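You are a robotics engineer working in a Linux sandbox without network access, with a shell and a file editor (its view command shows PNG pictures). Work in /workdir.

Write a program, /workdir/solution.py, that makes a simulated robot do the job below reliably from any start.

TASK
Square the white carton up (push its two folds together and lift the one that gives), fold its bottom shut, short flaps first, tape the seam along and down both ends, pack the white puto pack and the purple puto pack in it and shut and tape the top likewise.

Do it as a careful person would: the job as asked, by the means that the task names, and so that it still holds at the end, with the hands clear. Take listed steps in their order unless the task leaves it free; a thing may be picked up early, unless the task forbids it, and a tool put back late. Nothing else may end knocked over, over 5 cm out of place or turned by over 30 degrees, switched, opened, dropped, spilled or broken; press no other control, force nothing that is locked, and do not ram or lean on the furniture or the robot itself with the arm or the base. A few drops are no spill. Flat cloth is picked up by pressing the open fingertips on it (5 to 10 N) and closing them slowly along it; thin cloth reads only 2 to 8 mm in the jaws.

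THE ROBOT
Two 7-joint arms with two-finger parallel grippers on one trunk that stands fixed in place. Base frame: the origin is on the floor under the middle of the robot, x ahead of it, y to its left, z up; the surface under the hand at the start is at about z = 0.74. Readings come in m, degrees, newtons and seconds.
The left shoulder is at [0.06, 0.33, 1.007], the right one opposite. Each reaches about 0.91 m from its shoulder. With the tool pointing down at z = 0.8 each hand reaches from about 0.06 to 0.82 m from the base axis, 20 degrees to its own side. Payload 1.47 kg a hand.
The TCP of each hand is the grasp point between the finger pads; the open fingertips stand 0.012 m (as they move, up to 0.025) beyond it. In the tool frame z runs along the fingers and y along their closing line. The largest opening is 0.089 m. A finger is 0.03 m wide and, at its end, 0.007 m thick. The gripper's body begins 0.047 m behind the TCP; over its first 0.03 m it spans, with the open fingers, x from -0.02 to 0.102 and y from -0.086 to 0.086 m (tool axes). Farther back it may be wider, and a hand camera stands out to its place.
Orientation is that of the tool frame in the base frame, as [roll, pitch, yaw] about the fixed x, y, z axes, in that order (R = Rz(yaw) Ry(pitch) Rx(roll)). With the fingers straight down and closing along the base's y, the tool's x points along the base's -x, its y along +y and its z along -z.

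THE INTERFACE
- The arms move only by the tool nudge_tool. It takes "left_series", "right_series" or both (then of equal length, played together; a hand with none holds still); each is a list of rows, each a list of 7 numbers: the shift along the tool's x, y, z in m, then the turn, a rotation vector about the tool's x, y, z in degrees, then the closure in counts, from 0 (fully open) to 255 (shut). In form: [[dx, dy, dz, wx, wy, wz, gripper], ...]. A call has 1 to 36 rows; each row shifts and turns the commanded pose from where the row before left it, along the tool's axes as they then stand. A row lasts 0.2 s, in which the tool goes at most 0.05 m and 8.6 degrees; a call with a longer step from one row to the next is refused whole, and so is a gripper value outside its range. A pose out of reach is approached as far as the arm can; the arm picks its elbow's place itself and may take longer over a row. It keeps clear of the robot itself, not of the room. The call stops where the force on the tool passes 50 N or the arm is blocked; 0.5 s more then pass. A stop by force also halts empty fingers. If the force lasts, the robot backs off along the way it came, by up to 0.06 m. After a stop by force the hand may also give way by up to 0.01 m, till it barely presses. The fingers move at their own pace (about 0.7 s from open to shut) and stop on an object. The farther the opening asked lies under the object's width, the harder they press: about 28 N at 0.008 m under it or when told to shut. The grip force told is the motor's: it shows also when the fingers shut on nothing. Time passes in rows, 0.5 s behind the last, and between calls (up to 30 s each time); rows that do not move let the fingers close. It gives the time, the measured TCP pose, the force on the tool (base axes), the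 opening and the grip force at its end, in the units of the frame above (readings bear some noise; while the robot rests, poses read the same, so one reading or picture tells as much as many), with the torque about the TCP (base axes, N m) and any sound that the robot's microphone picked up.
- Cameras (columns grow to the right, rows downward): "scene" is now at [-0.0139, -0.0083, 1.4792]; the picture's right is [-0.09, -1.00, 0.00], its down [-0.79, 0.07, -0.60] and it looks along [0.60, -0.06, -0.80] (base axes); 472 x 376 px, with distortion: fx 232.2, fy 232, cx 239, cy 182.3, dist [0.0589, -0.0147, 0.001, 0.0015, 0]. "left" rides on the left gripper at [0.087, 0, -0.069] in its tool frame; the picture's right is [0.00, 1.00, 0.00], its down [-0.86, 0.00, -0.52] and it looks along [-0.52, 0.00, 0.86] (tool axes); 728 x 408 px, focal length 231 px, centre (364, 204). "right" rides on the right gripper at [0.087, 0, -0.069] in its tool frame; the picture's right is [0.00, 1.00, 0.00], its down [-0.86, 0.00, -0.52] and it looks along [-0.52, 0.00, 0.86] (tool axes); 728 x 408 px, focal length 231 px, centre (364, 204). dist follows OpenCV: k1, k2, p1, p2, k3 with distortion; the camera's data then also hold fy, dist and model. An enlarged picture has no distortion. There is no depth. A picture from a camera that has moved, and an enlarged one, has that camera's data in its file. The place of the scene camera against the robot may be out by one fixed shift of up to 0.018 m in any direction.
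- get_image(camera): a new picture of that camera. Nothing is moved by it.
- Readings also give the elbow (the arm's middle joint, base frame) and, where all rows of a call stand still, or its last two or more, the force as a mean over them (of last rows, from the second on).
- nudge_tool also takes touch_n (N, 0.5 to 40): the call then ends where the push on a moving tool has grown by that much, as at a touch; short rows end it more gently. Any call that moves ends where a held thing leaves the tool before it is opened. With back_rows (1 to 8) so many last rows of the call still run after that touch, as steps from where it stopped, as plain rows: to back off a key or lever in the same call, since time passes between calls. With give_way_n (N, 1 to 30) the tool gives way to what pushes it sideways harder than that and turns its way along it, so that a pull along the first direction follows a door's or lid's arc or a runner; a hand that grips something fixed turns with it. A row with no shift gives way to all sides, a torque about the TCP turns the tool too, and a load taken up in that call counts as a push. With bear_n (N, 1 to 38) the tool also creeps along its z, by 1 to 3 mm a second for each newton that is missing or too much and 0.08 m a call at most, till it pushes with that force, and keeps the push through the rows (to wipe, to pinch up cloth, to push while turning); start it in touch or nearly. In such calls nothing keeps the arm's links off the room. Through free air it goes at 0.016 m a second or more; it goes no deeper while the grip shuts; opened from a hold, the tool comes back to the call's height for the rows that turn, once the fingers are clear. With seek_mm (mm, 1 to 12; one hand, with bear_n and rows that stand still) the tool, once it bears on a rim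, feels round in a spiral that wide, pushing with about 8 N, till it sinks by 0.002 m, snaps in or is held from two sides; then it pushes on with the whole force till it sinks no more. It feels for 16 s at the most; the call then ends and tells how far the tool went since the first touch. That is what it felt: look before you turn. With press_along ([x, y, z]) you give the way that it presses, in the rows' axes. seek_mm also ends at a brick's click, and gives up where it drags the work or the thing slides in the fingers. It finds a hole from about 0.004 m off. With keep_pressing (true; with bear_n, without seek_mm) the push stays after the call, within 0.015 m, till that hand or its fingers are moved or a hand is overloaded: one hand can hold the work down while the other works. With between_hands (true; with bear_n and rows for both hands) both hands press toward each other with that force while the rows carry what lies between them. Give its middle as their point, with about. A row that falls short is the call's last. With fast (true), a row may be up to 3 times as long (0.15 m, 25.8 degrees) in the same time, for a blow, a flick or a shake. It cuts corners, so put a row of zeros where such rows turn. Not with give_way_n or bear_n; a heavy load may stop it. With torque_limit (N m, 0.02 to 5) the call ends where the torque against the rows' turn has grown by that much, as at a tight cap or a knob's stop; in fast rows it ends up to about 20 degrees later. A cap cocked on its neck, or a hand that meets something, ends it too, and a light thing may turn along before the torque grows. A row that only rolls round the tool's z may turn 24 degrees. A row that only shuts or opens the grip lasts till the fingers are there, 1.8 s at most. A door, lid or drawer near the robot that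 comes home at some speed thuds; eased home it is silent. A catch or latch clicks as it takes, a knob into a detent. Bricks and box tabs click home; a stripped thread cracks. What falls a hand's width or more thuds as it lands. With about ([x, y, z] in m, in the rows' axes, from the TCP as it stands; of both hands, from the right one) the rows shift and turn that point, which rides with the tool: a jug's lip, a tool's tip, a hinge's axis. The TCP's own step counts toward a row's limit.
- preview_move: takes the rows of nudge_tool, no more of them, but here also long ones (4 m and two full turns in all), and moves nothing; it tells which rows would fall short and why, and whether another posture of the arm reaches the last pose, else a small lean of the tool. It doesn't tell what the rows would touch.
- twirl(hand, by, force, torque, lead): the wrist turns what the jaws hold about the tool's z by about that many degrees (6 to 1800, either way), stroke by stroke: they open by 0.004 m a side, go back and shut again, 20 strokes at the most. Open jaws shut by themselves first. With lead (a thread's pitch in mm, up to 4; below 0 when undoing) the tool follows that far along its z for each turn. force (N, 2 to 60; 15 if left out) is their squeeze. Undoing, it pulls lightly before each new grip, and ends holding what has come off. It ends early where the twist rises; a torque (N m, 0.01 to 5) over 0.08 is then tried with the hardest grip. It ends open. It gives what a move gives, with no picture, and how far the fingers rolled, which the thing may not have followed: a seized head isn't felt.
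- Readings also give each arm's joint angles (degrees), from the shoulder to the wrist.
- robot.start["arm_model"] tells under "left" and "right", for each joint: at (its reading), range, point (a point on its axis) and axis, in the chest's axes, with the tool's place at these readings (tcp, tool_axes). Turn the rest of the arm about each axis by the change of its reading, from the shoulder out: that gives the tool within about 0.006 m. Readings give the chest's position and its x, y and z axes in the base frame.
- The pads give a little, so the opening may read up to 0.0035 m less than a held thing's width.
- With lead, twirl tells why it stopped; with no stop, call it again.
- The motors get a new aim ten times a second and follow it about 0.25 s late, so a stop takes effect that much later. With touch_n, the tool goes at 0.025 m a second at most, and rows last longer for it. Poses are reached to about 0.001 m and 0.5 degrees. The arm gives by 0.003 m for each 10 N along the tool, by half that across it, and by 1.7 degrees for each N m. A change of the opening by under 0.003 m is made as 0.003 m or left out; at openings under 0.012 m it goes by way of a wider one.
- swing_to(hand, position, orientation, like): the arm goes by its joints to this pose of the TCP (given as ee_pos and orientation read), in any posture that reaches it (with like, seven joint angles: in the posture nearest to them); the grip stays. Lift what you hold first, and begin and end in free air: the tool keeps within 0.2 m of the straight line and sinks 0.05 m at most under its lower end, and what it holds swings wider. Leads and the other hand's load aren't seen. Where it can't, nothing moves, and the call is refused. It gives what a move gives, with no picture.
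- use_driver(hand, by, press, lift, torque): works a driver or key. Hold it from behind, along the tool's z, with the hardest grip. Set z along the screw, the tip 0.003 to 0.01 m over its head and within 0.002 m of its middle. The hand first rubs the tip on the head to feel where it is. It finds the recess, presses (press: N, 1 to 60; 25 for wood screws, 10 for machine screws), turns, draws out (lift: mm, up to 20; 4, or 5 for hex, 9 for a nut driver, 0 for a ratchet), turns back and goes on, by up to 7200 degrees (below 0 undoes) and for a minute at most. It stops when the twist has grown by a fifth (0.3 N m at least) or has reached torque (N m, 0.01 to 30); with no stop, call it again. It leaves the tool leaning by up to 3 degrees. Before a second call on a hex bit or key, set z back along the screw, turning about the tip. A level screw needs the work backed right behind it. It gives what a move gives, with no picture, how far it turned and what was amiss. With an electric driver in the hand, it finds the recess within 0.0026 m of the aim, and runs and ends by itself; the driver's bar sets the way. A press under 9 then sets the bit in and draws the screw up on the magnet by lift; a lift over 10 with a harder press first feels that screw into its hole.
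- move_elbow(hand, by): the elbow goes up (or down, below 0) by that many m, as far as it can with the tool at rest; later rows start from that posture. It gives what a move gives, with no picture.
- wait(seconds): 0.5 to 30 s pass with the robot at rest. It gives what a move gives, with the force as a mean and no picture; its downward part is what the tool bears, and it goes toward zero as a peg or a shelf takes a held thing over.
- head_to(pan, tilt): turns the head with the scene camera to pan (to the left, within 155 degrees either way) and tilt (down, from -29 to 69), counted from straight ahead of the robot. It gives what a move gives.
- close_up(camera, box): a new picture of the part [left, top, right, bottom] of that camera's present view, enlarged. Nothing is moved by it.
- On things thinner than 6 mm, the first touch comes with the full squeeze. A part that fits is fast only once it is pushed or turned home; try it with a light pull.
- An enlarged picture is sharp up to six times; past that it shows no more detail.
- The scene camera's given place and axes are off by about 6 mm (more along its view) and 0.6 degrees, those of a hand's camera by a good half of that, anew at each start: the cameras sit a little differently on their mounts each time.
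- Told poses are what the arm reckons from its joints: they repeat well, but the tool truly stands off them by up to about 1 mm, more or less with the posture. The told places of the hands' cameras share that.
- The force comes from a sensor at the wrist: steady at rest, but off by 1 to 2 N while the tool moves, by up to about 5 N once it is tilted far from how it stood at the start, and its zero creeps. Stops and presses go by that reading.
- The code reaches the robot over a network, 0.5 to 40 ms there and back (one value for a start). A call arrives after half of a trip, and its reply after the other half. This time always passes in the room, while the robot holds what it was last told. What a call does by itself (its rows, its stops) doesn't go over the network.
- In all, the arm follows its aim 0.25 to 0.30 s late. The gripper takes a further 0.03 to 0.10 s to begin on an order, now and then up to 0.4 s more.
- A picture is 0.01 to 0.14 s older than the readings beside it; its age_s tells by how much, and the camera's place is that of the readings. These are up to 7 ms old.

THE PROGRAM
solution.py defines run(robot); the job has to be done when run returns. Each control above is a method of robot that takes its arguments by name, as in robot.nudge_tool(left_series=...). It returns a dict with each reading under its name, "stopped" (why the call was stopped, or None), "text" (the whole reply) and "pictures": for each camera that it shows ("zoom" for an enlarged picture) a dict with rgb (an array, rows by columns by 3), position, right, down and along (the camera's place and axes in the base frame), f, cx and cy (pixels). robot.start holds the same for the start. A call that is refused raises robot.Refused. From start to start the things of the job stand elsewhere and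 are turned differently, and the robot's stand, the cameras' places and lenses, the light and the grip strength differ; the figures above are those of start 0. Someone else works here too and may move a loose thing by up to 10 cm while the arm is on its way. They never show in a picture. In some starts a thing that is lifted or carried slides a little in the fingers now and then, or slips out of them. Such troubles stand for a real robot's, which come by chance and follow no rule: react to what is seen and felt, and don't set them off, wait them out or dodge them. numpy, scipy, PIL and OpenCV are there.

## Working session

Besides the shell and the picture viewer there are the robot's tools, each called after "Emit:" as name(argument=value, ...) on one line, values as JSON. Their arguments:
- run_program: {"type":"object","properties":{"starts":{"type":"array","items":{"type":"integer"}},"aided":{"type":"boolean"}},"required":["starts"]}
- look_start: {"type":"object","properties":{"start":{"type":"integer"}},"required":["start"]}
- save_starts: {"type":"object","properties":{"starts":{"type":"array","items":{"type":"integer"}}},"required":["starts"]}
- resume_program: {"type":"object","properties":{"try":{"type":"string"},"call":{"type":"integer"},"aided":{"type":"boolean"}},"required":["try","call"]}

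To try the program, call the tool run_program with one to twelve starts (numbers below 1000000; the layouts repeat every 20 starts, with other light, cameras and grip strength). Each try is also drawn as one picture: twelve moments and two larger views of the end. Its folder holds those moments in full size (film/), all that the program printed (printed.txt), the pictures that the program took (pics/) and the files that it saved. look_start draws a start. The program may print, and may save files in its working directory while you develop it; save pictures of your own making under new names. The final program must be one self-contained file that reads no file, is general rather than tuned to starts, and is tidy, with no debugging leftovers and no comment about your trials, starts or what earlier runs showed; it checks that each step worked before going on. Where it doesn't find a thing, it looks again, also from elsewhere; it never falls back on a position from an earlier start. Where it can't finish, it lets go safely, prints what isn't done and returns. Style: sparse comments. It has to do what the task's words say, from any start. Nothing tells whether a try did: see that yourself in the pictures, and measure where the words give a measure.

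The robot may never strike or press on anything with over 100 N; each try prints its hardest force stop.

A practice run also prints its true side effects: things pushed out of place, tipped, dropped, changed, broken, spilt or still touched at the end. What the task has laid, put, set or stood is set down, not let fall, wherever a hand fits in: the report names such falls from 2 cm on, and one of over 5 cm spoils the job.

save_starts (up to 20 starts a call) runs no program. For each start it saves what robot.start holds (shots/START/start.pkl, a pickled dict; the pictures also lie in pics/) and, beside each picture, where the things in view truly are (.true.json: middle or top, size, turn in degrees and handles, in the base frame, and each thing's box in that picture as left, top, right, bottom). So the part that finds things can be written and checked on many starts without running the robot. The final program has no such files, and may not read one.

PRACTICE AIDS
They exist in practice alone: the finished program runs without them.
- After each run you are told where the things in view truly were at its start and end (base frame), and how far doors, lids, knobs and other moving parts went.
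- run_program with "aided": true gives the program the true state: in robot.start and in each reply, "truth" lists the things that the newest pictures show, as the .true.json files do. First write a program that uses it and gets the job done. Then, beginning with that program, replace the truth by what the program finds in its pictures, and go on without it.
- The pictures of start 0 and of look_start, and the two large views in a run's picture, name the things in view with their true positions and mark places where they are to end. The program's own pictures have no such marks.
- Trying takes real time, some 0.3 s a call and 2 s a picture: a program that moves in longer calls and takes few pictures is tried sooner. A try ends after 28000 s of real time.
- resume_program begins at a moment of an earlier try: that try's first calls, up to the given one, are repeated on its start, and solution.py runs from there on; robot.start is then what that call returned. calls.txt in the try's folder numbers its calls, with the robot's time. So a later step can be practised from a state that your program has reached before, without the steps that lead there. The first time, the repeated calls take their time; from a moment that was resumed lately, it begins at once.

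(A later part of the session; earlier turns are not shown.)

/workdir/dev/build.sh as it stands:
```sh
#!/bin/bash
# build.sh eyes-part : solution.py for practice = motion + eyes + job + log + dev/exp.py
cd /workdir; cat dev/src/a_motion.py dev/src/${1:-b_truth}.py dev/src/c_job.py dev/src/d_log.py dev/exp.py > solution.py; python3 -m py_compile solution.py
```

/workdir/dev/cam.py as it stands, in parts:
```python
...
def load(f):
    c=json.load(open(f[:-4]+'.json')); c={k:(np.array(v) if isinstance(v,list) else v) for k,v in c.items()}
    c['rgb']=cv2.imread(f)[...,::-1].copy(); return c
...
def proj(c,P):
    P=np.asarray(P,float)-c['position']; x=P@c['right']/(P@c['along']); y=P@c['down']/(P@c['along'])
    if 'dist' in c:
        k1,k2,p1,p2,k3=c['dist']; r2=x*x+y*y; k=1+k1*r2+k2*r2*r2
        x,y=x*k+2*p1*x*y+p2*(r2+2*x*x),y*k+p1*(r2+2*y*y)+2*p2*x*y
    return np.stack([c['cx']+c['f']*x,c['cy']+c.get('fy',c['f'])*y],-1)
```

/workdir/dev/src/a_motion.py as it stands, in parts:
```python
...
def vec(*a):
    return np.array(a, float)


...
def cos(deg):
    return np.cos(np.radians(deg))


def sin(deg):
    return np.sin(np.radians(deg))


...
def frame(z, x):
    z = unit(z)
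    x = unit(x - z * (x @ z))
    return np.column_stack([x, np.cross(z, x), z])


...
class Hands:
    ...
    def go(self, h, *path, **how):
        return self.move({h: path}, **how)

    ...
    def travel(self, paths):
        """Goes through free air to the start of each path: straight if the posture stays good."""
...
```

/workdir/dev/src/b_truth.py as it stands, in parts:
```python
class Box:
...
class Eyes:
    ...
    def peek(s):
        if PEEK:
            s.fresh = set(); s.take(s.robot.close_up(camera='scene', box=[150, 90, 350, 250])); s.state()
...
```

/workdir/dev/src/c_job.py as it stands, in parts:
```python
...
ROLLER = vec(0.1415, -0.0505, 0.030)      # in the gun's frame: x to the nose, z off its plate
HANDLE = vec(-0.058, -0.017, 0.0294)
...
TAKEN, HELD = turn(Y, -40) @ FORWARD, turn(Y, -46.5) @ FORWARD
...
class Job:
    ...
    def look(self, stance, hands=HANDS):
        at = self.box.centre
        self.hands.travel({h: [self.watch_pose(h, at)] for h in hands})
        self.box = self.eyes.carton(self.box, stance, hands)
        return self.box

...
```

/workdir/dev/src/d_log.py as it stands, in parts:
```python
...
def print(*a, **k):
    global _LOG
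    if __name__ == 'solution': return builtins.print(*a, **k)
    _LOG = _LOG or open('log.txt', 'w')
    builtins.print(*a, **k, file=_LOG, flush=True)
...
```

```bash
cd /workdir; cat dev/src/b_truth.py; cat dev/src/c_job.py
```

```text
class Box:
    HEIGHTS = {"lying": 0.078, "inverted": 0.1255, "upright": 0.0515}

    def __init__(self, centre, yaw, stance):
        self.centre, self.yaw, self.stance = vec(centre[0], centre[1], TABLE), yaw, stance
        self.far, self.left = heading(yaw), heading(yaw + 90)
        self.height = self.HEIGHTS[stance]
        self.top = self.centre + (self.height + 0.05) * Z


class Eyes:
    def __init__(s, robot, hands):
        s.robot, s.hands, s.T, s.fresh = robot, hands, {}, set()
        s.take(robot.start)
    def take(s, r):
        for t in r.get('truth') or []:
            s.T[t['name']] = t; s.fresh.add(t['name'])
    def shots(s, cams):
        s.fresh = set()
        for c in cams: s.take(s.robot.get_image(camera=c))
    def state(s):
        ab = lambda n: ''.join(w[0] for w in n.split()[2:4])
        c = s.T.get('white carton', {})
        print('     T', ' '.join(f"{ab(n)}={t['now']:.0f}" for n, t in sorted(s.T.items(), key=lambda a: ab(a[0])[::-1])
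              if 'now' in t and n in s.fresh and abs(t['now']) > 1.5 and ab(n) != 'bw'), *((c.get('centre'), c.get('yaw'), c.get('tilt')) if 'white carton' in s.fresh else ()))
    def peek(s):
        if PEEK:
            s.fresh = set(); s.take(s.robot.close_up(camera='scene', box=[150, 90, 350, 250])); s.state()
    def P(s, n): return vec(*s.T['white carton ' + n]['centre'])
    def thing(s, n):
        t = s.T[n]; return vec(*t['centre'][:2], TABLE), t['yaw']
    def survey(s):
        s.shots(['scene', 'left', 'right'])
        a, b = s.P('left wall'), s.P('back wall'); u = unit((b - a) * [1, 1, 0])
        c = a + 0.111 * u; c[2] = TABLE
        return (c, np.degrees(np.arctan2(u[1], u[0]))), {n: s.thing(n + ' puto pack') for n in PACKS}, s.thing('red tape gun')
    def pack(s, n, old):
        s.shots(['left']); return s.thing(n + ' puto pack')
    def gun(s, old):
        s.shots(['right']); return s.thing('red tape gun')
    def carton(s, old, stance, hands):
        s.shots(list(hands) + ['scene']); s.state()
        a, b = s.P('left wall'), s.P('right wall')
        if not {'white carton left wall', 'white carton right wall'} <= s.fresh: print('STALE')
        d = a - b
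        if d[1] < 0: d = -d
        yaw = np.degrees(np.arctan2(d[1], d[0])) - 90
        if stance != 'lying' and 'white carton' in s.fresh: yaw = wrap(s.T['white carton']['yaw'] + 90, 180)
        print('     box', ((a + b) / 2).round(4), round(yaw, 1))
        return Box((a + b) / 2, yaw, stance)


PACKS = ("white", "purple")
SPOT_Y = -0.11
ROLLER = vec(0.1415, -0.0505, 0.030)      # in the gun's frame: x to the nose, z off its plate
HANDLE = vec(-0.058, -0.017, 0.0294)
FORWARD = frame(-Z, X)                    # tool down, its camera on the far side
TAKEN, HELD = turn(Y, -40) @ FORWARD, turn(Y, -46.5) @ FORWARD


def by_tip(point, R, *grip, tip=TIP):
    return (point - tip * R[:, 2], R, *grip)


def leaning(out, lean, x):
    """The tool pointing down with its body leaning towards out."""
    return frame(-cos(lean) * Z - sin(lean) * out, x)


class Job:
    def __init__(self, robot):
        self.hands = Hands(robot)
        self.eyes = Eyes(robot, self.hands)

    # ---- looking

    def watch_pose(self, h, at):
        out = SIDE[h] * Y
        return vec(at[0], at[1], 1.08) + 0.26 * out, leaning(out, 15, out), 0

    def look(self, stance, hands=HANDS):
        at = self.box.centre
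        self.hands.travel({h: [self.watch_pose(h, at)] for h in hands})
        self.box = self.eyes.carton(self.box, stance, hands)
        return self.box

    def survey(self):
        self.hands.shift({h: (1.12 - self.hands.aim[h][0][2]) * Z for h in HANDS})
        self.hands.travel({h: [self.watch_pose(h, (0.42, -0.08))] for h in HANDS})
        self.flat, self.packs, self.gun = self.eyes.survey()
        self.spot = vec(np.clip(self.flat[0][0] - 0.04, 0.40, 0.48), SPOT_Y, 0)
        self.bench = vec(self.spot[0], np.clip(self.gun[0][1] + 0.36, -0.14, -0.04), TABLE)

    # ---- the packs

    def take_pack(self, name, height, offset=0.0):
        """Grips a pack with the TCP that high over its foot; returns the tool's axes."""
        hands = self.hands
        for _ in range(2):
            centre, yaw = self.packs[name]
            R = frame(-Z, heading(wrap(yaw - 20, 180) + 20))
            hands.travel({"left": [(centre + 0.2 * Z, R, 0), (centre + height * Z, R)]})
            self.packs[name] = self.eyes.pack(name, self.packs[name])
        centre, yaw = self.packs[name]
        R = frame(-Z, heading(wrap(yaw - 20, 180) + 20))
        grasp = centre + height * Z - offset * R[:, 0]
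        hands.go("left", (grasp + 0.05 * Z, R), (grasp, R))
        hands.close("left", 125)
        if abs(hands.gap("left") - 0.055) > 0.005:
            raise Trouble(f"missed the {name} pack")
        return R

    def clear_packs(self):
        hands, free = self.hands, self.bench[1] + 0.6
        for name in sorted(PACKS, key=lambda n: -self.packs[n][0][1]):
            R = self.take_pack(name, 0.031)
            to = vec(self.spot[0] - 0.03, free, TABLE)
            hands.go("left", (hands.aim["left"][0] + 0.07 * Z, R), (to + 0.101 * Z, FORWARD), (to + 0.037 * Z, FORWARD))
            hands.go("left", (to + 0.027 * Z, FORWARD), touch=2, step=0.003)
            hands.close("left", 0)
            hands.shift({"left": 0.14 * Z})
            self.packs[name] = (to, 0.0)
            free -= 0.14

    # ---- squaring

    def slide_flat(self):
        """Squeezes the flat carton lightly by its folds and slides it square in front of the robot."""
        hands, (centre, yaw) = self.hands, self.flat
        goal = self.bench
        swivel = wrap(-90 - yaw)

        def at(h, s, half, z):
            u = heading(yaw + swivel * np.clip(1.4 * s - 0.4, 0, 1))
            middle = centre + (goal - centre) * min(1, 1.6 * s)
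            return by_tip(middle - SIDE[h] * (half[h] + 0.016) * u + z * Z, frame(-Z, u), 255)

        wide, stages = dict.fromkeys(HANDS, 0.198), np.linspace(0, 1, 13)
        hands.travel({h: [at(h, 0, wide, 0.2)] + [at(h, s, wide, 0) for s in stages] for h in HANDS})
        hands.move({h: [at(h, 0, wide, 0.012)] for h in HANDS})
        hands.move({h: [at(h, 0, wide, 0.003)] for h in HANDS}, step=0.004)
        if not hands.move({h: [at(h, 0, dict.fromkeys(HANDS, 0.176), 0.003)] for h in HANDS}, step=0.002, touch=2):
            raise Trouble("the flat carton isn't between the fingers")
        half = {h: abs((hands.aim[h][0] - centre) @ heading(yaw)) - 0.016 - 0.002 for h in HANDS}
        hands.move({h: [at(h, s, half, 0.003) for s in stages] for h in HANDS}, step=0.015, twist=4)
        hands.move({h: [at(h, 1, wide, 0.003), at(h, 1, wide, 0.12)] for h in HANDS})
        self.flat = (goal, -90.0)

    def square(self):
        hands = self.hands
        centre, yaw = self.flat
        u = heading(yaw)
        v = np.cross(Z, u)

        def finger(h, point, lean):
            return by_tip(point, leaning(-SIDE[h] * u, lean, v), 255)

        lean = {"left": 8, "right": 10}
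        beside = {h: centre - SIDE[h] * 0.203 * u for h in HANDS}
        hands.travel({h: [finger(h, beside[h] + z * Z, lean[h]) for z in (0.12, 0)] for h in HANDS})
        hands.move({h: [finger(h, beside[h] + 0.008 * Z, lean[h])] for h in HANDS})
        for h in HANDS:
            hands.shift({h: -0.014 * Z}, touch=3, step=0.002)
        hands.shift({"left": 0.012 * u + 0.0003 * Z, "right": 0.0055 * Z}, step=0.004)
        if not hands.shift({"right": -0.03 * u}, touch=4, step=0.002):
            raise Trouble("the flat carton isn't between the fingers")
        (stop, Rl), (start, Rr) = hands.aim["left"], hands.aim["right"]
        toe = stop + TIP * Rl[:, 2]

        def fold(angle, press):
            return start + 0.15 * ((cos(angle) - cos(2)) * u + (sin(angle) - sin(2)) * Z) - press * (cos(angle) * u + sin(angle) * Z), Rr

        hands.go("right", fold(2, 0.004), fold(7, 0.006), fold(8, 0.011), step=0.003)
        self.eyes.peek()
        arc = ((15, 0.010, 8), (25, 0.007, 8), (40, 0.004, 8), (55, 0.003, 18), (70, 0.002, 27), (82, 0.002, 35), (92, 0.003, 41))
        hands.move({"right": [fold(a, press) for a, press, _ in arc],
                    "left": [finger("left", toe + 0.008 * (sin(tilt) - sin(8)) * Z, tilt) for *_, tilt in arc]}, step=0.008, twist=3)
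        self.eyes.peek()
        press = 0.003
        while hands.force("right")[2] < 7:
            press += 0.001
            if press > 0.012:
                raise Trouble("the carton's fold slipped off the finger")
            hands.go("right", fold(92, press))
        hands.shift({"left": -0.04 * u + 0.02 * Z}, step=0.01)
        self.eyes.peek()
        hands.shift({"left": -0.14 * u + 0.16 * Z})
        for a in (100, 110, 120):
            hands.go("right", fold(a - 4, press), fold(a, press), step=0.008)
            self.eyes.peek()
        hands.go("right", *[fold(a, press) for a in (125, 130, 135, 140, 145)], step=0.002, touch=5)
        self.eyes.peek()
        hands.wait(8)
        hands.go("right", *[fold(a, -0.002) for a in (130, 120, 110, 100, 90, 80)], step=0.008)
        hands.shift({"right": 0.03 * u + 0.08 * Z})
        self.box = Box(centre - 0.075 * u, yaw + 90, "lying")

    # ---- turning over

    def tip_over(self, stance):
        """Squeezes the carton by its ends, turns its near side up and sets it down on the work spot."""
        hands, box = self.hands, self.box
        middle = box.centre + (box.height + 0.008) * Z - (0.015 if stance == "upright" else 0) * box.far
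        aim = turn(box.left, -33) @ -Z

        def pinch(h, half, up=0.0):
            out = SIDE[h] * box.left
            R = frame(cos(42) * aim - sin(42) * out, out)
            return middle + half * out + up * Z - R @ vec(-0.014, 0, 0.0238), R, 110

        after = Box(self.spot + TABLE * Z, 0.0, stance)
        lifted = max(box.height, after.height) + 0.055

        def carried(pose, s, height):
            R = turn(Z, -box.yaw * s) @ turn(box.left, 90 * s)
            centre = box.centre + s * (after.centre - box.centre) + height * Z
            return centre + R @ (pose[0] - box.centre - box.height * Z), R @ pose[1]

        stages = np.linspace(0, 1, 16)
        hands.travel({h: [self.watch_pose(h, box.centre), pinch(h, 0.16, 0.04), pinch(h, 0.125)]
                      + [carried(pinch(h, 0.11), s, lifted) for s in stages[::3]] for h in HANDS})
        hands.move({h: [pinch(h, 0.16, 0.04), pinch(h, 0.13)] for h in HANDS})
        if not hands.move({h: [pinch(h, 0.10)] for h in HANDS}, touch=3, step=0.003):
            raise Trouble("the carton isn't between the hands")
        hands.shift({h: -0.0035 * SIDE[h] * box.left for h in HANDS})
        held = dict(hands.aim)
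        hands.move({h: [carried(held[h], s, lifted) for s in stages] + [carried(held[h], 1, after.height + 0.008)]
                    for h in HANDS}, step=0.02, twist=6.1)
        hands.move({h: [carried(held[h], 1, after.height - 0.006)] for h in HANDS}, touch=2, step=0.002)
        hands.shift({h: 0.012 * SIDE[h] * Y for h in HANDS}, step=0.004)
        hands.shift({h: 0.04 * SIDE[h] * Y + 0.14 * Z for h in HANDS})
        self.box = after

    # ---- flaps

    def fold_short(self):
        hands, box = self.hands, self.box

        def finger(h, angle, clear=0.0, reach=0.048):
            out = SIDE[h] * box.left
            R = leaning(out, 15, out)
            normal, along = cos(angle) * out + sin(angle) * Z, cos(angle) * Z - sin(angle) * out
            hinge = box.top + 0.1115 * out - 0.003 * Z
            return by_tip(hinge + reach * along + normal * (0.0015 + clear + 0.016 * abs(R[:, 0] @ normal)), R, 255)

        hands.travel({h: [finger(h, 0, 0.03, 0.11), finger(h, 120)] for h in HANDS})
        hands.move({h: [finger(h, 0, 0.025)] for h in HANDS})
        hands.move({h: [finger(h, a) for a in range(0, 121, 10)] for h in HANDS}, step=0.008)
        hands.wait(8)
        hands.move({h: [finger(h, a) for a in (105, 90, 75, 60)] for h in HANDS}, step=0.01)
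        hands.shift({h: 0.1 * Z + 0.03 * SIDE[h] * box.left for h in HANDS})

    def on_edge(self, out, angle, press, lean, aside=0.0):
        """The shut fingertips bearing on a long flap's free edge."""
        box = self.box
        R = leaning(out, lean, -box.far)
        edge = box.top + 0.0765 * out + 0.0755 * (cos(angle) * Z - sin(angle) * out)
        return by_tip(edge + aside * out + press * R[:, 2], R, 255)

    def fold_near(self):
        hands, box = self.hands, self.box
        R = leaning(box.far, 5, box.far)
        hold = lambda z, aside=0.0: by_tip(box.top + 0.025 * box.far + aside * box.left + z * Z, R, 0, tip=0.0123)
        edge = lambda angle, press: self.on_edge(-box.far, angle, press, 20)
        hands.travel({"left": [hold(0.12, 0.2), hold(0.055), hold(0)], "right": [edge(0, -0.05), edge(88, 0)]})
        hands.move({"left": [hold(0.055, 0.08), hold(0.05)], "right": [edge(0, -0.03), edge(0, -0.012)]})
        hands.go("left", hold(-0.011), step=0.01)
        hands.go("right", edge(0, 0.003), step=0.004)
        hands.go("right", *[edge(a, 0.003) for a in range(5, 36, 5)], step=0.004)
        self.eyes.peek()
        hands.go("left", hold(0.055), hold(0.06, 0.1), hold(0.12, 0.24))
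        hands.go("right", *[edge(a, 0.003) for a in (42, 50, 60, 70, 80)], step=0.007)
        self.eyes.peek()
        hands.wait(4)
        hands.go("right", *[edge(a, -0.002) for a in (70, 55, 40)], step=0.012)
        hands.shift({"right": 0.09 * Z})

    def fold_far(self):
        hands, box = self.hands, self.box
        edge = lambda angle, press: self.on_edge(box.far, angle, press, 3, 0.004)
        hands.travel({"right": [edge(0, -0.05), edge(88, 0)]})
        hands.go("right", edge(0, -0.012))
        hands.go("right", edge(0, 0.003), step=0.004)
        hands.go("right", *[edge(a, 0.003) for a in range(5, 86, 8)], step=0.006)
        self.eyes.peek()
        hands.wait(4)
        hands.go("right", *[edge(a, -0.002) for a in (70, 55, 40)], step=0.012)
        hands.shift({"right": 0.09 * Z})

    # ---- taping

    def gun_pose(self, tool, up=0.0):
        centre, yaw = self.gun
        return centre + turn(Z, yaw) @ HANDLE + up * Z, turn(Z, yaw) @ tool

    def carry_pose(self):
        return vec(self.spot[0], SPOT_Y - 0.17, 1.17), HELD

    def take_gun(self):
        hands = self.hands
        hands.travel({"right": [(*self.gun_pose(TAKEN, 0.2), 130), self.gun_pose(TAKEN)]})
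        self.gun = self.eyes.gun(self.gun)
        hands.go("right", self.gun_pose(TAKEN, 0.06))
        hands.go("right", self.gun_pose(TAKEN), step=0.015)
        hands.close("right", 255)
        if abs(hands.gap("right") - 0.021) > 0.005:
            raise Trouble("missed the tape gun's handle")
        hands.go("right", self.gun_pose(TAKEN, 0.33), self.carry_pose())

    def put_gun(self, place):
        hands, self.gun = self.hands, place
        path = [self.carry_pose(), self.gun_pose(HELD, 0.33), self.gun_pose(HELD, 0.012)]
        hands.swing("right", *path[0], hands.posture("right", path)[1])
        hands.go("right", *path[1:])
        hands.go("right", self.gun_pose(HELD, -0.004), touch=3, step=0.002)
        hands.close("right", 130)
        hands.shift({"right": -0.05 * hands.aim["right"][1][:, 2] + 0.01 * Z}, step=0.015)
        hands.shift({"right": 0.2 * Z})

    def tape(self):
        hands, box = self.hands, self.box
        face, end = box.top + 0.0015 * Z, 0.113

        def gun(along, up, tilt):
            """The roller's middle over the seam; the handle tilts from upright towards the left."""
            G = frame(-box.far, -sin(tilt) * box.left - cos(tilt) * Z)
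            return face + along * box.left + up * Z - G @ (ROLLER - HANDLE), G @ HELD

        R = leaning(box.left, 11, box.left)
        hold = lambda z: by_tip(face + 0.03 * box.left + z * Z, R, 82, tip=0.021)
        hands.travel({"left": [hold(0.12), hold(0)]})
        hands.go("left", hold(0.06))
        hands.go("left", hold(-0.001), step=0.01)
        start = gun(-end - 0.035, 0.06, -2)
        hands.swing("right", *start, hands.arms["right"].solve(np.radians([40, -54, -26, 142, -42, 50, -143]), *start, 0 * Z))
        hands.go("right", gun(-end - 0.027, -0.06, -2))
        weight = hands.force("right")
        if not hands.go("right", gun(-end, -0.06, -2), touch=2, step=0.002):
            raise Trouble("the roller found no end wall")
        wall = (hands.aim["right"][0] - gun(0, 0, -2)[0]) @ box.left + 0.003
        hands.go("right", gun(wall, -0.06, -2), gun(wall, 0, -2), step=0.008)
        hands.go("right", *[gun(wall + 0.011 * (1 - cos(a)), 0.0115 * sin(a), -2) for a in (30, 60, 90)], gun(-0.055, 0.0115, -2), step=0.006)
        self.eyes.peek()
        hands.shift({"left": 0.07 * Z + 0.03 * box.left})
        hands.travel({"left": [(vec(0.35, 0.45, 1.1), R)]})
        hands.travel({"left": [(vec(0.2, 0.68, 1.1), R)]})
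        for along, tilt in ((-0.01, 16), (0.04, 36), (0.1, 56)):
            hands.go("right", gun(along, 0.012, tilt), step=0.012, twist=5)
        self.eyes.peek()
        hands.go("right", *[gun(end + 0.013 * sin(a), 0.013 * cos(a), 56) for a in (0, 30, 60, 90)], step=0.004)
        hands.go("right", gun(end + 0.011, -0.005, 56), gun(end + 0.003, -0.007, 56), step=0.003)
        hands.go("right", gun(end - 0.004, -0.062, 56), step=0.005)
        self.eyes.peek()
        hands.go("right", gun(end - 0.004, -0.062, 25), twist=4)
        hands.go("right", gun(end + 0.03, -0.062, 27), step=0.006)
        hands.go("right", gun(end + 0.04, 0.06, 27), gun(0, 0.06, 10), start)

    def shut(self, stance):
        self.look(stance)
        self.fold_short()
        self.look(stance)
        self.fold_near()
        self.look(stance)
        self.fold_far()
        self.look(stance)
        self.take_gun()
        if stance == "inverted":
            self.gun_home = centre, yaw = self.gun
            place = centre - np.clip(centre[1] + 0.47, 0, 0.07) * Y, 0.0
        else:
            place = self.gun_home
        self.tape()
        self.put_gun(place)
        self.look(stance)

    def pack(self, name, side):
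        hands, box = self.hands, self.box
        R = self.take_pack(name, 0.057, 0.012)
        hands.go("left", (hands.aim["left"][0] + 0.2 * Z, R))
        out = side * box.far
        R = leaning(-out, 18, -box.left)
        edge = box.centre + 0.006 * Z + 0.015 * out + 0.012 * box.left
        low = edge + 0.028 * (cos(18) * out + sin(18) * Z) - 0.057 * R[:, 2]
        hands.travel({"left": [(low + 0.2 * Z - 0.008 * out, R), (low, R)]})
        hands.go("left", (low + 0.1 * Z - 0.008 * out, R), (low + 0.008 * Z, R), step=0.015)
        hands.go("left", (low - 0.004 * Z, R), touch=2, step=0.002)
        self.eyes.peek()
        hands.close("left", closure(0.064))
        hands.go("left", (low + 0.1 * Z - 0.012 * out, R), (low + 0.2 * Z - 0.012 * out, R), step=0.015)
```

```bash
cd /workdir; cat dev/src/d_log.py; cat dev/exp.py; cat dev/log.sh; ls; ls tries 2>/dev/null | tail
```

```text
import inspect
np.set_printoptions(precision=3, suppress=True, linewidth=200)
PEEK = False
import builtins, traceback
_LOG = None
def print(*a, **k):
    global _LOG
    if __name__ == 'solution': return builtins.print(*a, **k)
    _LOG = _LOG or open('log.txt', 'w')
    builtins.print(*a, **k, file=_LOG, flush=True)
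def guarded(fn):
    def run(robot):
        try: fn(robot)
        except Exception as e:
            print(traceback.format_exc()); builtins.print('FAILED', repr(e)[:200], [f'{f.name}:{f.lineno}' for f in traceback.extract_tb(e.__traceback__)][-5:])
    return run
def _where():
    f = [x for x in inspect.stack(0) if x.frame.f_locals.get('self').__class__.__name__ == 'Job']
    return f"{f[0].function}:{f[0].lineno}" if f else ''
def _logged(fn):
    def w(self, *a, **k):
        hs = [a[0]] if isinstance(a[0], str) else list(a[0])
        try:
            return fn(self, *a, **k)
        finally:
            n = self.now; o = f"{n['time']:.0f} {_where()} {'SW' if fn.__name__ == 'swing' else ''}"
            for h in hs:
                p = self.pose(h)[0]; e = (p - self.aim[h][0]) * 1000
                o += f" {h[0]}{p} F{self.force(h)}" + (f" e{e.round(0)}" if np.linalg.norm(e) > 2 else '')
                if fn.__name__ == 'swing' or k.get('step') == 0.04: o += f" q{np.degrees(self.joints(h)).round(0)}"
            extra = [l for l in n.get('text', '').split('\n') if not l.startswith(('time', 'left_', 'right_', 'chest', 'head', 'stopped', 'truth'))]
            if extra: o += ' !! ' + ' | '.join(extra)[:200]
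            print(' '.join(o.replace('. ', ' ').replace('.]', ']').replace('[ ', '[').split()), (n['stopped'] or '').replace('the force on the tool changed by as much as was asked', 'touch').replace('stopped in ', '').split(';')[0][:90], n.get('sound') or '')
    return w
Hands.move = _logged(Hands.move); Hands.swing = _logged(Hands.swing)
_init = Hands.__init__
def _hands(self, robot):
    if 'arm_model' not in robot.start: robot.start['arm_model'] = ARM_MODEL
    _init(self, robot)
    for h in HANDS:
        if self.now[h + '_grip_force'] > 5: self.grip[h] = 255 if self.gap(h) < 0.04 else 125
Hands.__init__ = _hands
ARM_MODEL = {"left": {"at": [40.29, -7.44, -11.89, 121.38, -1.65, 65.94, -150.81], "range": [[-175.0, 175.0], [-116.0, 118.0], [-175.0, 175.0], [-3.0, 181.0], [-175.0, 175.0], [-95.0, 178.0], [-175.0, 175.0]], "point": [[0.06, 0.33, 0.0], [0.06, 0.33, 0.0], [0.031, 0.3545, 0.2905], [0.0769, 0.3299, 0.2972], [0.3786, 0.164, 0.2281], [0.3786, 0.164, 0.2281], [0.4449, 0.1269, 0.1311]], "axis": [[0.0, 0.0, -1.0], [0.6466, 0.7628, 0.0], [0.0988, -0.0838, -0.9916], [0.477, 0.8785, -0.0267], [-0.7971, 0.4452, 0.4081], [0.4874, 0.8732, -0.0004], [0.0006, 0.0001, 1.0]], "slides": [False, False, False, False, False, False, False], "tcp": [0.4448, 0.1269, -0.0187], "tool_axes": [[-1.0, -0.0004, 0.0006], [-0.0004, 1.0, -0.0001], [-0.0006, -0.0001, -1.0]]}, "right": {"at": [81.35, -31.15, -48.09, 121.83, -23.01, 80.95, -138.48], "range": [[-175.0, 175.0], [-116.0, 118.0], [-175.0, 175.0], [-3.0, 181.0], [-175.0, 175.0], [-95.0, 178.0], [-175.0, 175.0]], "point": [[0.06, -0.33, 0.0], [0.06, -0.33, 0.0], [0.0372, -0.4798, 0.2508], [0.0804, -0.456, 0.2689], [0.362, -0.2469, 0.2853], [0.362, -0.2469, 0.2853], [0.4189, -0.1966, 0.1883]], "axis": [[0.0, 0.0, 1.0], [-0.9886,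 0.1504, 0.0], [-0.0778, -0.5114, 0.8558], [-0.5646, 0.7301, 0.3849], [0.7391, 0.6548, -0.1578], [-0.6633, 0.7484, -0.0012], [0.0004, -0.0012, -1.0]], "slides": [False, False, False, False, False, False, False], "tcp": [0.419, -0.1968, 0.0385], "tool_axes": [[-1.0, -0.0004, -0.0004], [-0.0004, 1.0, -0.0012], [0.0004, -0.0012, -1.0]]}}


def tape2(self, T1, ramp):
        hands, box = self.hands, self.box
        face, end = box.top + 0.0015 * Z, 0.113

        def gun(along, up, tilt):
            G = frame(-box.far, -sin(tilt) * box.left - cos(tilt) * Z)
            return face + along * box.left + up * Z - G @ (ROLLER - HANDLE), G @ HELD

        R = leaning(box.left, 11, box.left)
        hold = lambda z: by_tip(face + 0.03 * box.left + z * Z, R, 82, tip=0.021)
        hands.travel({"left": [hold(0.12), hold(0)]})
        hands.go("left", hold(0.06))
        hands.go("left", hold(-0.003), step=0.01)
        start = gun(-end - 0.035, 0.06, T1)
        hands.swing("right", *start, hands.arms["right"].solve(np.radians([40, -54, -26, 142, -42, 50, -143]), *start, 0 * Z))
        hands.go("right", gun(-end - 0.027, -0.06, T1))
        hands.go("right", gun(-end, -0.06, T1), touch=2, step=0.002)
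        wall = (hands.aim["right"][0] - gun(0, 0, T1)[0]) @ box.left
        for z, d in ramp:
            hands.go("right", gun(wall + d, z, T1), gun(wall + d, z + 0.014, T1), step=0.004); print('L', hands.force('left')); self.eyes.peek()
        hands.go("right", gun(wall + 0.003, -0.005, T1), step=0.004)
        for a, z in ((0.002, 0.006), (0.004, 0.014), (0.012, 0.022), (0.025, 0.022), (0.042, 0.012)):
            hands.go("right", gun(wall + a, z, T1), step=0.005)
        hands.go("right", gun(-0.055, 0.0115, -2), step=0.006)
        self.eyes.peek()
        hands.shift({"left": 0.07 * Z + 0.03 * box.left})
        hands.travel({"left": [(vec(0.35, 0.45, 1.1), R)]})
        hands.travel({"left": [(vec(0.2, 0.68, 1.1), R)]})
        for along, tilt in ((-0.01, 16), (0.04, 36), (0.1, 56)):
            hands.go("right", gun(along, 0.012, tilt), step=0.012, twist=5)
        self.eyes.peek()
        for a in (0, 30, 60, 90): hands.go("right", gun(end + 0.013 * sin(a), 0.013 * cos(a), 56), step=0.004)
        hands.go("right", gun(end + 0.011, -0.005, 56), gun(end + 0.003, -0.007, 56), step=0.003)
        hands.go("right", gun(end - 0.004, -0.062, 56), step=0.005)
        self.eyes.peek()
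        hands.go("right", gun(end - 0.004, -0.062, 25), twist=4)
        hands.go("right", gun(end + 0.03, -0.062, 27), step=0.006)
        self.eyes.peek()
        hands.go("right", gun(end + 0.04, 0.06, 27), gun(0, 0.06, 10), start)
Job.tape2 = tape2

@guarded
def run(robot):
    global PEEK
    PEEK = True
    j=Job(robot); j.spot=vec(.476,-.11,0); j.box=Box((.481,-.112),0,'inverted')
    j.tape2(-2, ((-.06,.003),(-.046,.006),(-.032,.009),(-.018,.006)))
    j.put_gun((vec(.54,-.47,TABLE),0)); j.look('inverted')
#!/bin/bash
# log.sh start [width]: newest log of that start, without joint angles
d=$(ls -d /workdir/runs/*_start$1 | tail -1); cat $(find $d -name log.txt) | sed 's/ q\[[^]]*\]//g' | cut -c1-${2:-150}
__pycache__
dev
pics
runs
shots
solution.py
start0
```

```bash
cd /workdir; ls runs | tail -5; ls runs/042_start6 runs/042_start6/pics runs/042_start6/film; cat runs/042_start6/log.txt | sed 's/ q\[[^]]*\]//g' | sed 's/!! .*joints allow[^|]*//' | cut -c1-170; cat dev/crop.py; cat dev/mont.py
```

```text
039_start14
040_start14
041_start14
041_start6
042_start6
runs/042_start6:
calls.txt
film
film.png
log.txt
pics
printed.txt
solution.py

runs/042_start6/film:
00_0s.png
01_18s.png
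02_42s.png
03_62s.png
04_78s.png
05_103s.png
06_130s.png
07_165s.png
08_197s.png
09_234s.png
10_296s.png
11_313s.png

runs/042_start6/pics:
152_zoom.json
152_zoom.png
155_zoom.json
155_zoom.png
157_zoom.json
157_zoom.png
159_zoom.json
159_zoom.png
167_zoom.json
167_zoom.png
175_zoom.json
175_zoom.png
183_zoom.json
183_zoom.png
186_zoom.json
186_zoom.png
197_left.json
197_left.png
198_right.json
198_right.png
199_scene.json
199_scene.png
232 tape2:693 l[0.479 -0.079 1.056] F[-0.2 0 -0.2] 
234 tape2:694 l[0.482 -0.077 0.998] F[-0.2 -0.1 0.1] 
236 tape2:695 l[0.482 -0.079 0.94 ] F[0.3 -0.3 6.9] e[1 -1 5] 
240 tape2:697 SW r[0.482 -0.3 1.175] F[-0.2 -0.1 -5.2]  
241 tape2:698 r[0.482 -0.292 1.056] F[-0.5 -0.3 -4.4] 
244 tape2:699 r[0.481 -0.275 1.056] F[-0.5 -0.5 -4.8] 
245 tape2:702 r[0.481 -0.274 1.068] F[-0.4 -3 -5.2] e[-0 -2 -2] 
L [-0.2  1.4  5.5]
     T bb=85 fb=86 lb=89 rb=89 lw=90 rw=90 [0.405, -0.111, 0.865] -90.0 90
247 tape2:702 r[0.482 -0.271 1.082] F[-0.3 -3.9 -4.7] e[0 -2 -2] | heard: rip  
L [-0.1  1.8  5.6]
     T bb=85 fb=86 lb=89 rb=89 bt=2 lw=90 rw=90 [0.405, -0.111, 0.865] -90.0 90
249 tape2:702 r[0.482 -0.269 1.096] F[-0.4 -5.2 -4.6] e[1 -3 -2] 
L [-0.1  2.6  5.9]
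     T bb=85 fb=86 lb=89 rb=89 lw=90 rw=90 [0.405, -0.11, 0.865] -90.0 90
250 tape2:702 r[0.482 -0.272 1.109] F[-0.3 -3.3 -5.3] e[1 -3 -2] 
L [-0.3  2.6  5.9]
     T bb=85 fb=86 lb=89 rb=89 lw=90 rw=90 [0.405, -0.11, 0.865] -90.0 90
251 tape2:703 r[0.482 -0.273 1.109] F[-0.8 -2.1 -4.8] 
252 tape2:705 r[0.483 -0.274 1.121] F[-0.2 -0.1 -4.8] 
253 tape2:705 r[0.482 -0.272 1.129] F[-0.3 0 -4.7] 
254 tape2:705 r[0.482 -0.264 1.137] F[-0.3 -0.1 -4.9] 
256 tape2:705 r[0.482 -0.251 1.137] F[-0.3 -0.2 -4.8] 
257 tape2:705 r[0.482 -0.234 1.129] F[-0.3 -0.6 -0.6] | heard: rip  
258 tape2:706 r[0.482 -0.209 1.129] F[-0.4 -0.8 1.8] e[0 -1 2] 
     T bb=90 fb=90 lb=90 rb=90 lw=90 rw=90 [0.405, -0.11, 0.865] -90.0 90
260 tape2:708 l[0.482 -0.048 1.011] F[0.1 0.2 0 ] 
263 tape2:709 l[0.348 0.451 1.092] F[0.6 0 -0.5] | heard: rip  
265 tape2:710 l[0.2 0.681 1.1 ] F[0.7 0 -0.5] 
267 tape2:712 r[0.481 -0.101 1.131] F[-0.3 -0.7 -0.1] | heard: rip  
270 tape2:712 r[0.482 0.019 1.11 ] F[-0.5 -0.3 -1 ] | heard: rip  
273 tape2:712 r[0.482 0.135 1.068] F[-0.6 0.3 -2.3] | heard: rip, rip  
     T bb=90 fb=90 lb=90 lw=90 [0.405, -0.11, 0.865] -90.0 90
274 tape2:714 r[0.482 0.148 1.069] F[-0.3 0.5 -4.8] 
275 tape2:714 r[0.483 0.155 1.067] F[-0.3 0.1 -5.2] 
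277 tape2:714 r[0.483 0.159 1.064] F[-0.3 0.3 -5.2] 
278 tape2:714 r[0.482 0.161 1.057] F[-0.4 0.4 -5 ] 
280 tape2:715 r[0.482 0.151 1.05 ] F[-0.3 0.5 -5.2] 
282 tape2:716 r[0.481 0.144 0.994] F[-0.1 0.5 -5 ] | heard: rip  
     T bb=90 fb=90 lb=90 rb=90 lw=90 [0.404, -0.149, 0.865] -89.0 90
285 tape2:718 r[0.482 0.052 1.05 ] F[-0.2 0.2 -4.7] 
287 tape2:719 r[0.481 0.093 1.047] F[-0.4 0.2 -4.8] 
     T bb=90 fb=90 lb=90 rb=90 lw=90 rw=90 [0.404, -0.149, 0.865] -89.0 90
291 tape2:721 r[0.481 -0.3 1.174] F[-0.5 0.1 -4.6] | heard: snap  
296 put_gun:559 SW r[0.476 -0.28 1.171] F[-0.3 0 -4.8]  
301 put_gun:560 r[0.481 -0.487 0.781] F[-0.5 -0.1 -4.9] 
303 put_gun:561 r[0.482 -0.487 0.768] F[-0.4 -0.2 -3.6] 
305 put_gun:562 r[0.482 -0.487 0.767] F[-0.5 -0.4 -1 ] 
306 put_gun:563 r[0.445 -0.487 0.811] F[-0.3 -0.4 -0.9] 
308 put_gun:564 r[0.444 -0.487 1.011] F[-0.4 -0.4 -0.8] 
313 look:329 l[0.482 0.15 1.081] F[0.5 0.1 -0.1] r[0.481 -0.372 1.081] F[-0.3 -0.4 -0.4] 
     T bb=90 fb=90 lb=90 rb=90 lw=90 rw=90 [0.404, -0.149, 0.865] -89.0 90
     box [ 0.481 -0.148  0.865] 1.0
import sys,glob,cv2,numpy as np
d=sorted(glob.glob('/workdir/runs/*'))[-1] if len(sys.argv)<2 else sys.argv[1]
o=[]
for c in ('left','right'):
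    im=cv2.imread(sorted(glob.glob(f'{d}/pics/*_{c}.png'))[-1])[90:310,284:444].astype(float); im=255*(im/255)**0.6
    o.append(cv2.resize(im.astype(np.uint8),None,fx=2.5,fy=2.5,interpolation=cv2.INTER_CUBIC))
cv2.imwrite('/workdir/dev/m.png',np.hstack(o))
import sys,cv2,numpy as np,glob,os
def mont(files,out,cols=2,w=None):
    ims=[]
    for f in files:
        im=cv2.imread(f)
        if w: im=cv2.resize(im,(w,int(im.shape[0]*w/im.shape[1])),interpolation=cv2.INTER_AREA if w<im.shape[1] else cv2.INTER_CUBIC)
        cv2.putText(im,os.path.basename(f)[:-4],(3,14),0,0.5,(0,255,255),1); ims.append(im)
    H=max(i.shape[0] for i in ims);W=max(i.shape[1] for i in ims)
    rows=(len(ims)+cols-1)//cols
    M=np.zeros((rows*H,cols*W,3),np.uint8)
    for k,i in enumerate(ims): M[k//cols*H:k//cols*H+i.shape[0],k%cols*W:k%cols*W+i.shape[1]]=i
    cv2.imwrite(out,M)
if __name__=='__main__':
    mont(sys.argv[3:],'/workdir/dev/m.png',int(sys.argv[1]),int(sys.argv[2]))
```

View /workdir/start0/pics/000_scene.png

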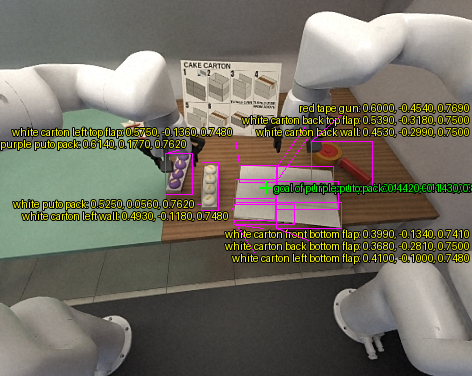

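```bash
cd /workdir; python3 dev/mont.py 2 700 runs/042_start6/pics/{167,175,183,186}_zoom.png; grep -n "" runs/042_start6/calls.txt | sed -n 168,190p | cut -c1-200
```

```text
(no output)
```

View /workdir/dev/m.png

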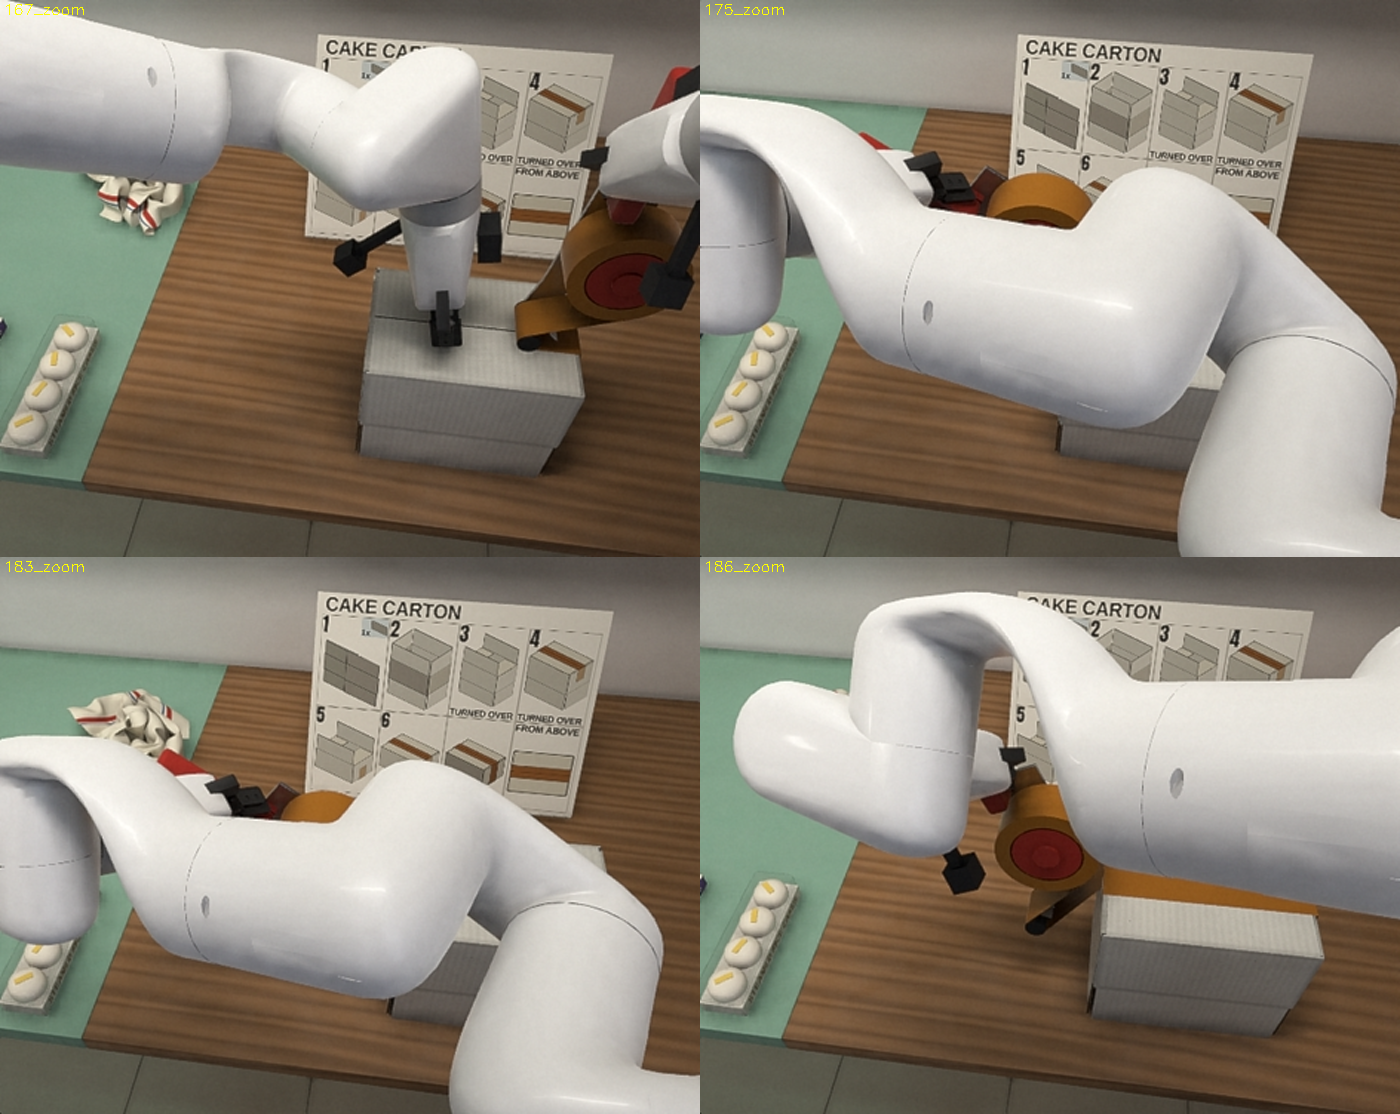

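```bash
cd /workdir; ls runs/041_start6/pics | grep png | tr '\n' ' '; cat dev/cam.py; cat dev/top.py | head -40
```

```text
000_left.png 000_right.png 000_scene.png 006_scene.png 007_left.png 008_right.png 010_left.png 011_left.png 022_left.png 023_left.png 067_left.png 068_right.png 069_scene.png 082_left.png 083_right.png 084_scene.png 094_left.png 095_right.png 096_scene.png 104_zoom.png 108_zoom.png 115_left.png 116_right.png 117_scene.png 124_zoom.png 131_left.png 132_right.png 133_scene.png 136_right.png 151_zoom.png 159_zoom.png 163_zoom.png 176_left.png 177_right.png 178_scene.png 189_left.png 190_right.png 191_scene.png 202_left.png 203_right.png 204_scene.png 206_left.png 208_left.png 215_zoom.png 221_left.png 222_right.png 223_scene.png 225_left.png 226_left.png 233_zoom.png 238_left.png 239_right.png 240_scene.png 249_left.png 250_right.png 251_scene.png 258_zoom.png 262_zoom.png 268_left.png 269_right.png 270_scene.png 276_zoom.png 283_left.png 284_right.png 285_scene.png 288_right.png 302_zoom.png import json,numpy as np,cv2
np.set_printoptions(precision=4,suppress=True,linewidth=160)
def load(f):
    c=json.load(open(f[:-4]+'.json')); c={k:(np.array(v) if isinstance(v,list) else v) for k,v in c.items()}
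    c['rgb']=cv2.imread(f)[...,::-1].copy(); return c
def ray(c,u,v):
    x,y=(u-c['cx'])/c['f'],(v-c['cy'])/c.get('fy',c['f'])
    if 'dist' in c:
        x,y=cv2.undistortPoints(np.array([[[x,y]]],float),np.eye(3),c['dist'])[0,0]
    d=c['along']+x*c['right']+y*c['down']; return d/np.linalg.norm(d)
def onz(c,u,v,z):
    d=ray(c,u,v); return c['position']+d*(z-c['position'][2])/d[2]
def tri(obs):
    A=np.zeros((3,3));b=np.zeros(3)
    for c,u,v in obs:
        d=ray(c,u,v);P=np.eye(3)-np.outer(d,d);A+=P;b+=P@c['position']
    return np.linalg.solve(A,b)
def proj(c,P):
    P=np.asarray(P,float)-c['position']; x=P@c['right']/(P@c['along']); y=P@c['down']/(P@c['along'])
    if 'dist' in c:
        k1,k2,p1,p2,k3=c['dist']; r2=x*x+y*y; k=1+k1*r2+k2*r2*r2
        x,y=x*k+2*p1*x*y+p2*(r2+2*x*x),y*k+p1*(r2+2*y*y)+2*p2*x*y
    return np.stack([c['cx']+c['f']*x,c['cy']+c.get('fy',c['f'])*y],-1)
import sys,pickle; sys.path.insert(0,'dev')
from cam import *
def ortho(c,z=0.74,res=0.004,x=(1.15,0.1),y=(0.6,-0.95)):
    ys,xs=np.meshgrid(np.arange(y[0],y[1],-res),np.arange(x[0],x[1],-res))
    uv=proj(c,np.stack([xs,ys,np.full_like(xs,z)],-1)).astype(np.float32)
    return cv2.remap(c['rgb'],uv[...,0]-.5,uv[...,1]-.5,cv2.INTER_CUBIC)
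if __name__=='__main__':
  ims=[]
  for s in (1,2,3,5,6,7,8,9,10,11,14,15):
    c=pickle.load(open(f'shots/{s}/start.pkl','rb'))['pictures']['scene']
    im=ortho(c); im=np.clip(im*(130/im.mean()),0,255).astype(np.uint8)
    im[12::25,::3]=(255,255,0); im[::3,::25]=(255,255,0); im[:,150]=(255,0,0); im[162]=(255,0,0)
    cv2.putText(im,str(s),(3,14),0,0.5,(0,255,255),2); ims.append(im)
  cv2.imwrite('dev/m.png',np.vstack([np.hstack(ims[i*4:i*4+4]) for i in range(3)])[...,::-1])
  for s in range(20):
    for cn in ('scene','left','right'):
      for t in json.load(open(f'shots/{s}/pics/000_{cn}.true.json'))['things']:
        if t['name']=='carton leaflet': print(s,t['centre'],t['yaw'],t['size']); break
      else: continue
      break
```

```bash
cd /workdir; cat > dev/gunview.py <<'E'
import sys; sys.path.insert(0,'dev')
from cam import *
d='runs/041_start6/pics/'
c=load(d+'136_right.png'); c2=load(d+'132_right.png')
import glob
t=[t for t in json.load(open('shots/6/pics/000_right.true.json'))['things']+json.load(open('shots/6/pics/000_scene.true.json'))['things'] if 'gun' in t['name']][0]
print(t)
a=np.radians(t['yaw']); ex=np.array([np.cos(a),np.sin(a),0]); ey=np.array([-ex[1],ex[0],0]); o=np.array([*t['centre'][:2],.74])
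ims=[]
for cc in (c,c2):
  row=[]
  for z in (0.003,0.057):
    gx,gy=np.meshgrid(np.arange(-.17,.17,.0005),np.arange(.09,-.09,-.0005))
    uv=proj(cc,o+gx[...,None]*ex+gy[...,None]*ey+[0,0,z]).astype(np.float32)
    im=cv2.remap(cc['rgb'],uv[...,0]-.5,uv[...,1]-.5,cv2.INTER_CUBIC); im=(255*(im/255)**.6).astype(np.uint8)
    im[::40,::4]=(0,255,255); im[::4,20::40]=(0,255,255)
    row.append(im)
  ims.append(np.hstack(row))
cv2.imwrite('dev/m.png',np.vstack(ims)[...,::-1])
E
python3 dev/gunview.py
```

```text
{'name': 'red tape gun', 'centre': [0.54, -0.416, 0.769], 'size': [0.307, 0.125, 0.058], 'yaw': 10.0, 'tilt': 0, 'foot_top_z': [0.74, 0.798], 'handles': [[0.451, -0.449, 0.769]], 'box': [110, 97, 251, 274]}
```

View /workdir/dev/m.png

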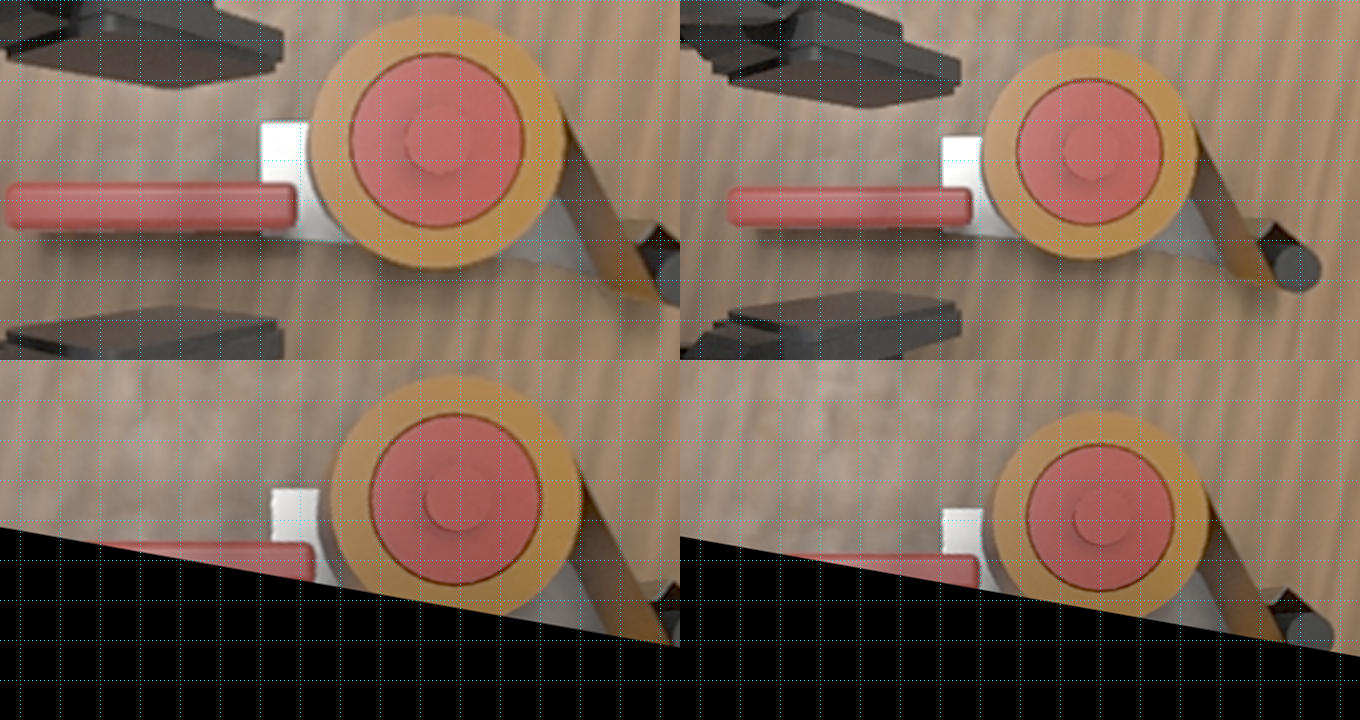

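```bash
cd /workdir; python3 - <<'E'
s=open('dev/src/d_log.py').read()
s=s.replace("'stopped', 'truth'))]","'stopped', 'truth')) and 'joints allow' not in l and l.strip()]")
open('dev/src/d_log.py','w').write(s)
E
cat > dev/exp.py <<'E'


@guarded
def run(robot):
    global PEEK
    PEEK = True
    j=Job(robot); j.spot=vec(.476,-.11,0); j.box=Box((.481,-.112),0,'inverted')
    self=j; hands, box = self.hands, self.box
    face, end = box.top + 0.0015 * Z, 0.113
    def gun(along, up, tilt):
        G = frame(-box.far, -sin(tilt) * box.left - cos(tilt) * Z)
        return face + along * box.left + up * Z - G @ (ROLLER - HANDLE), G @ HELD
    hands.aim['right'] = gun(.1,.012,56)
    for a,z in ((.113,.012),(.119,.010),(.123,.006),(.125,0),(.124,-.005),(.122,-.01),(.121,-.02),(.12,-.03),(.119,-.04),(.118,-.05),(.117,-.06)):
        hands.go("right", gun(a,z,56), step=0.003); print(a,z); self.eyes.peek()
    for t in (48,40,32,25,20):
        hands.go("right", gun(.117,-.06,t), twist=3); print(t); self.eyes.peek()
    hands.go("right", gun(end + 0.03, -0.06, 27), step=0.006)
    self.eyes.peek()
    hands.go("right", gun(end + 0.04, 0.06, 27)); hands.go('right', gun(0, 0.06, 10)); hands.go('right', gun(-.15,.06,0))
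    self.eyes.peek()
    hands.travel({'left':[(vec(.35,.45,1.1), hands.aim['left'][1])]})
    j.look('inverted', ['left'])
E
dev/build.sh; sed -n 1,3p runs/042_start6/calls.txt; grep -E "^ *17[3-7]" runs/042_start6/calls.txt | cut -c1-150
```

```text
1 1.2 s nudge_tool
2 7.0 s swing_to
3 12.1 s swing_to
```

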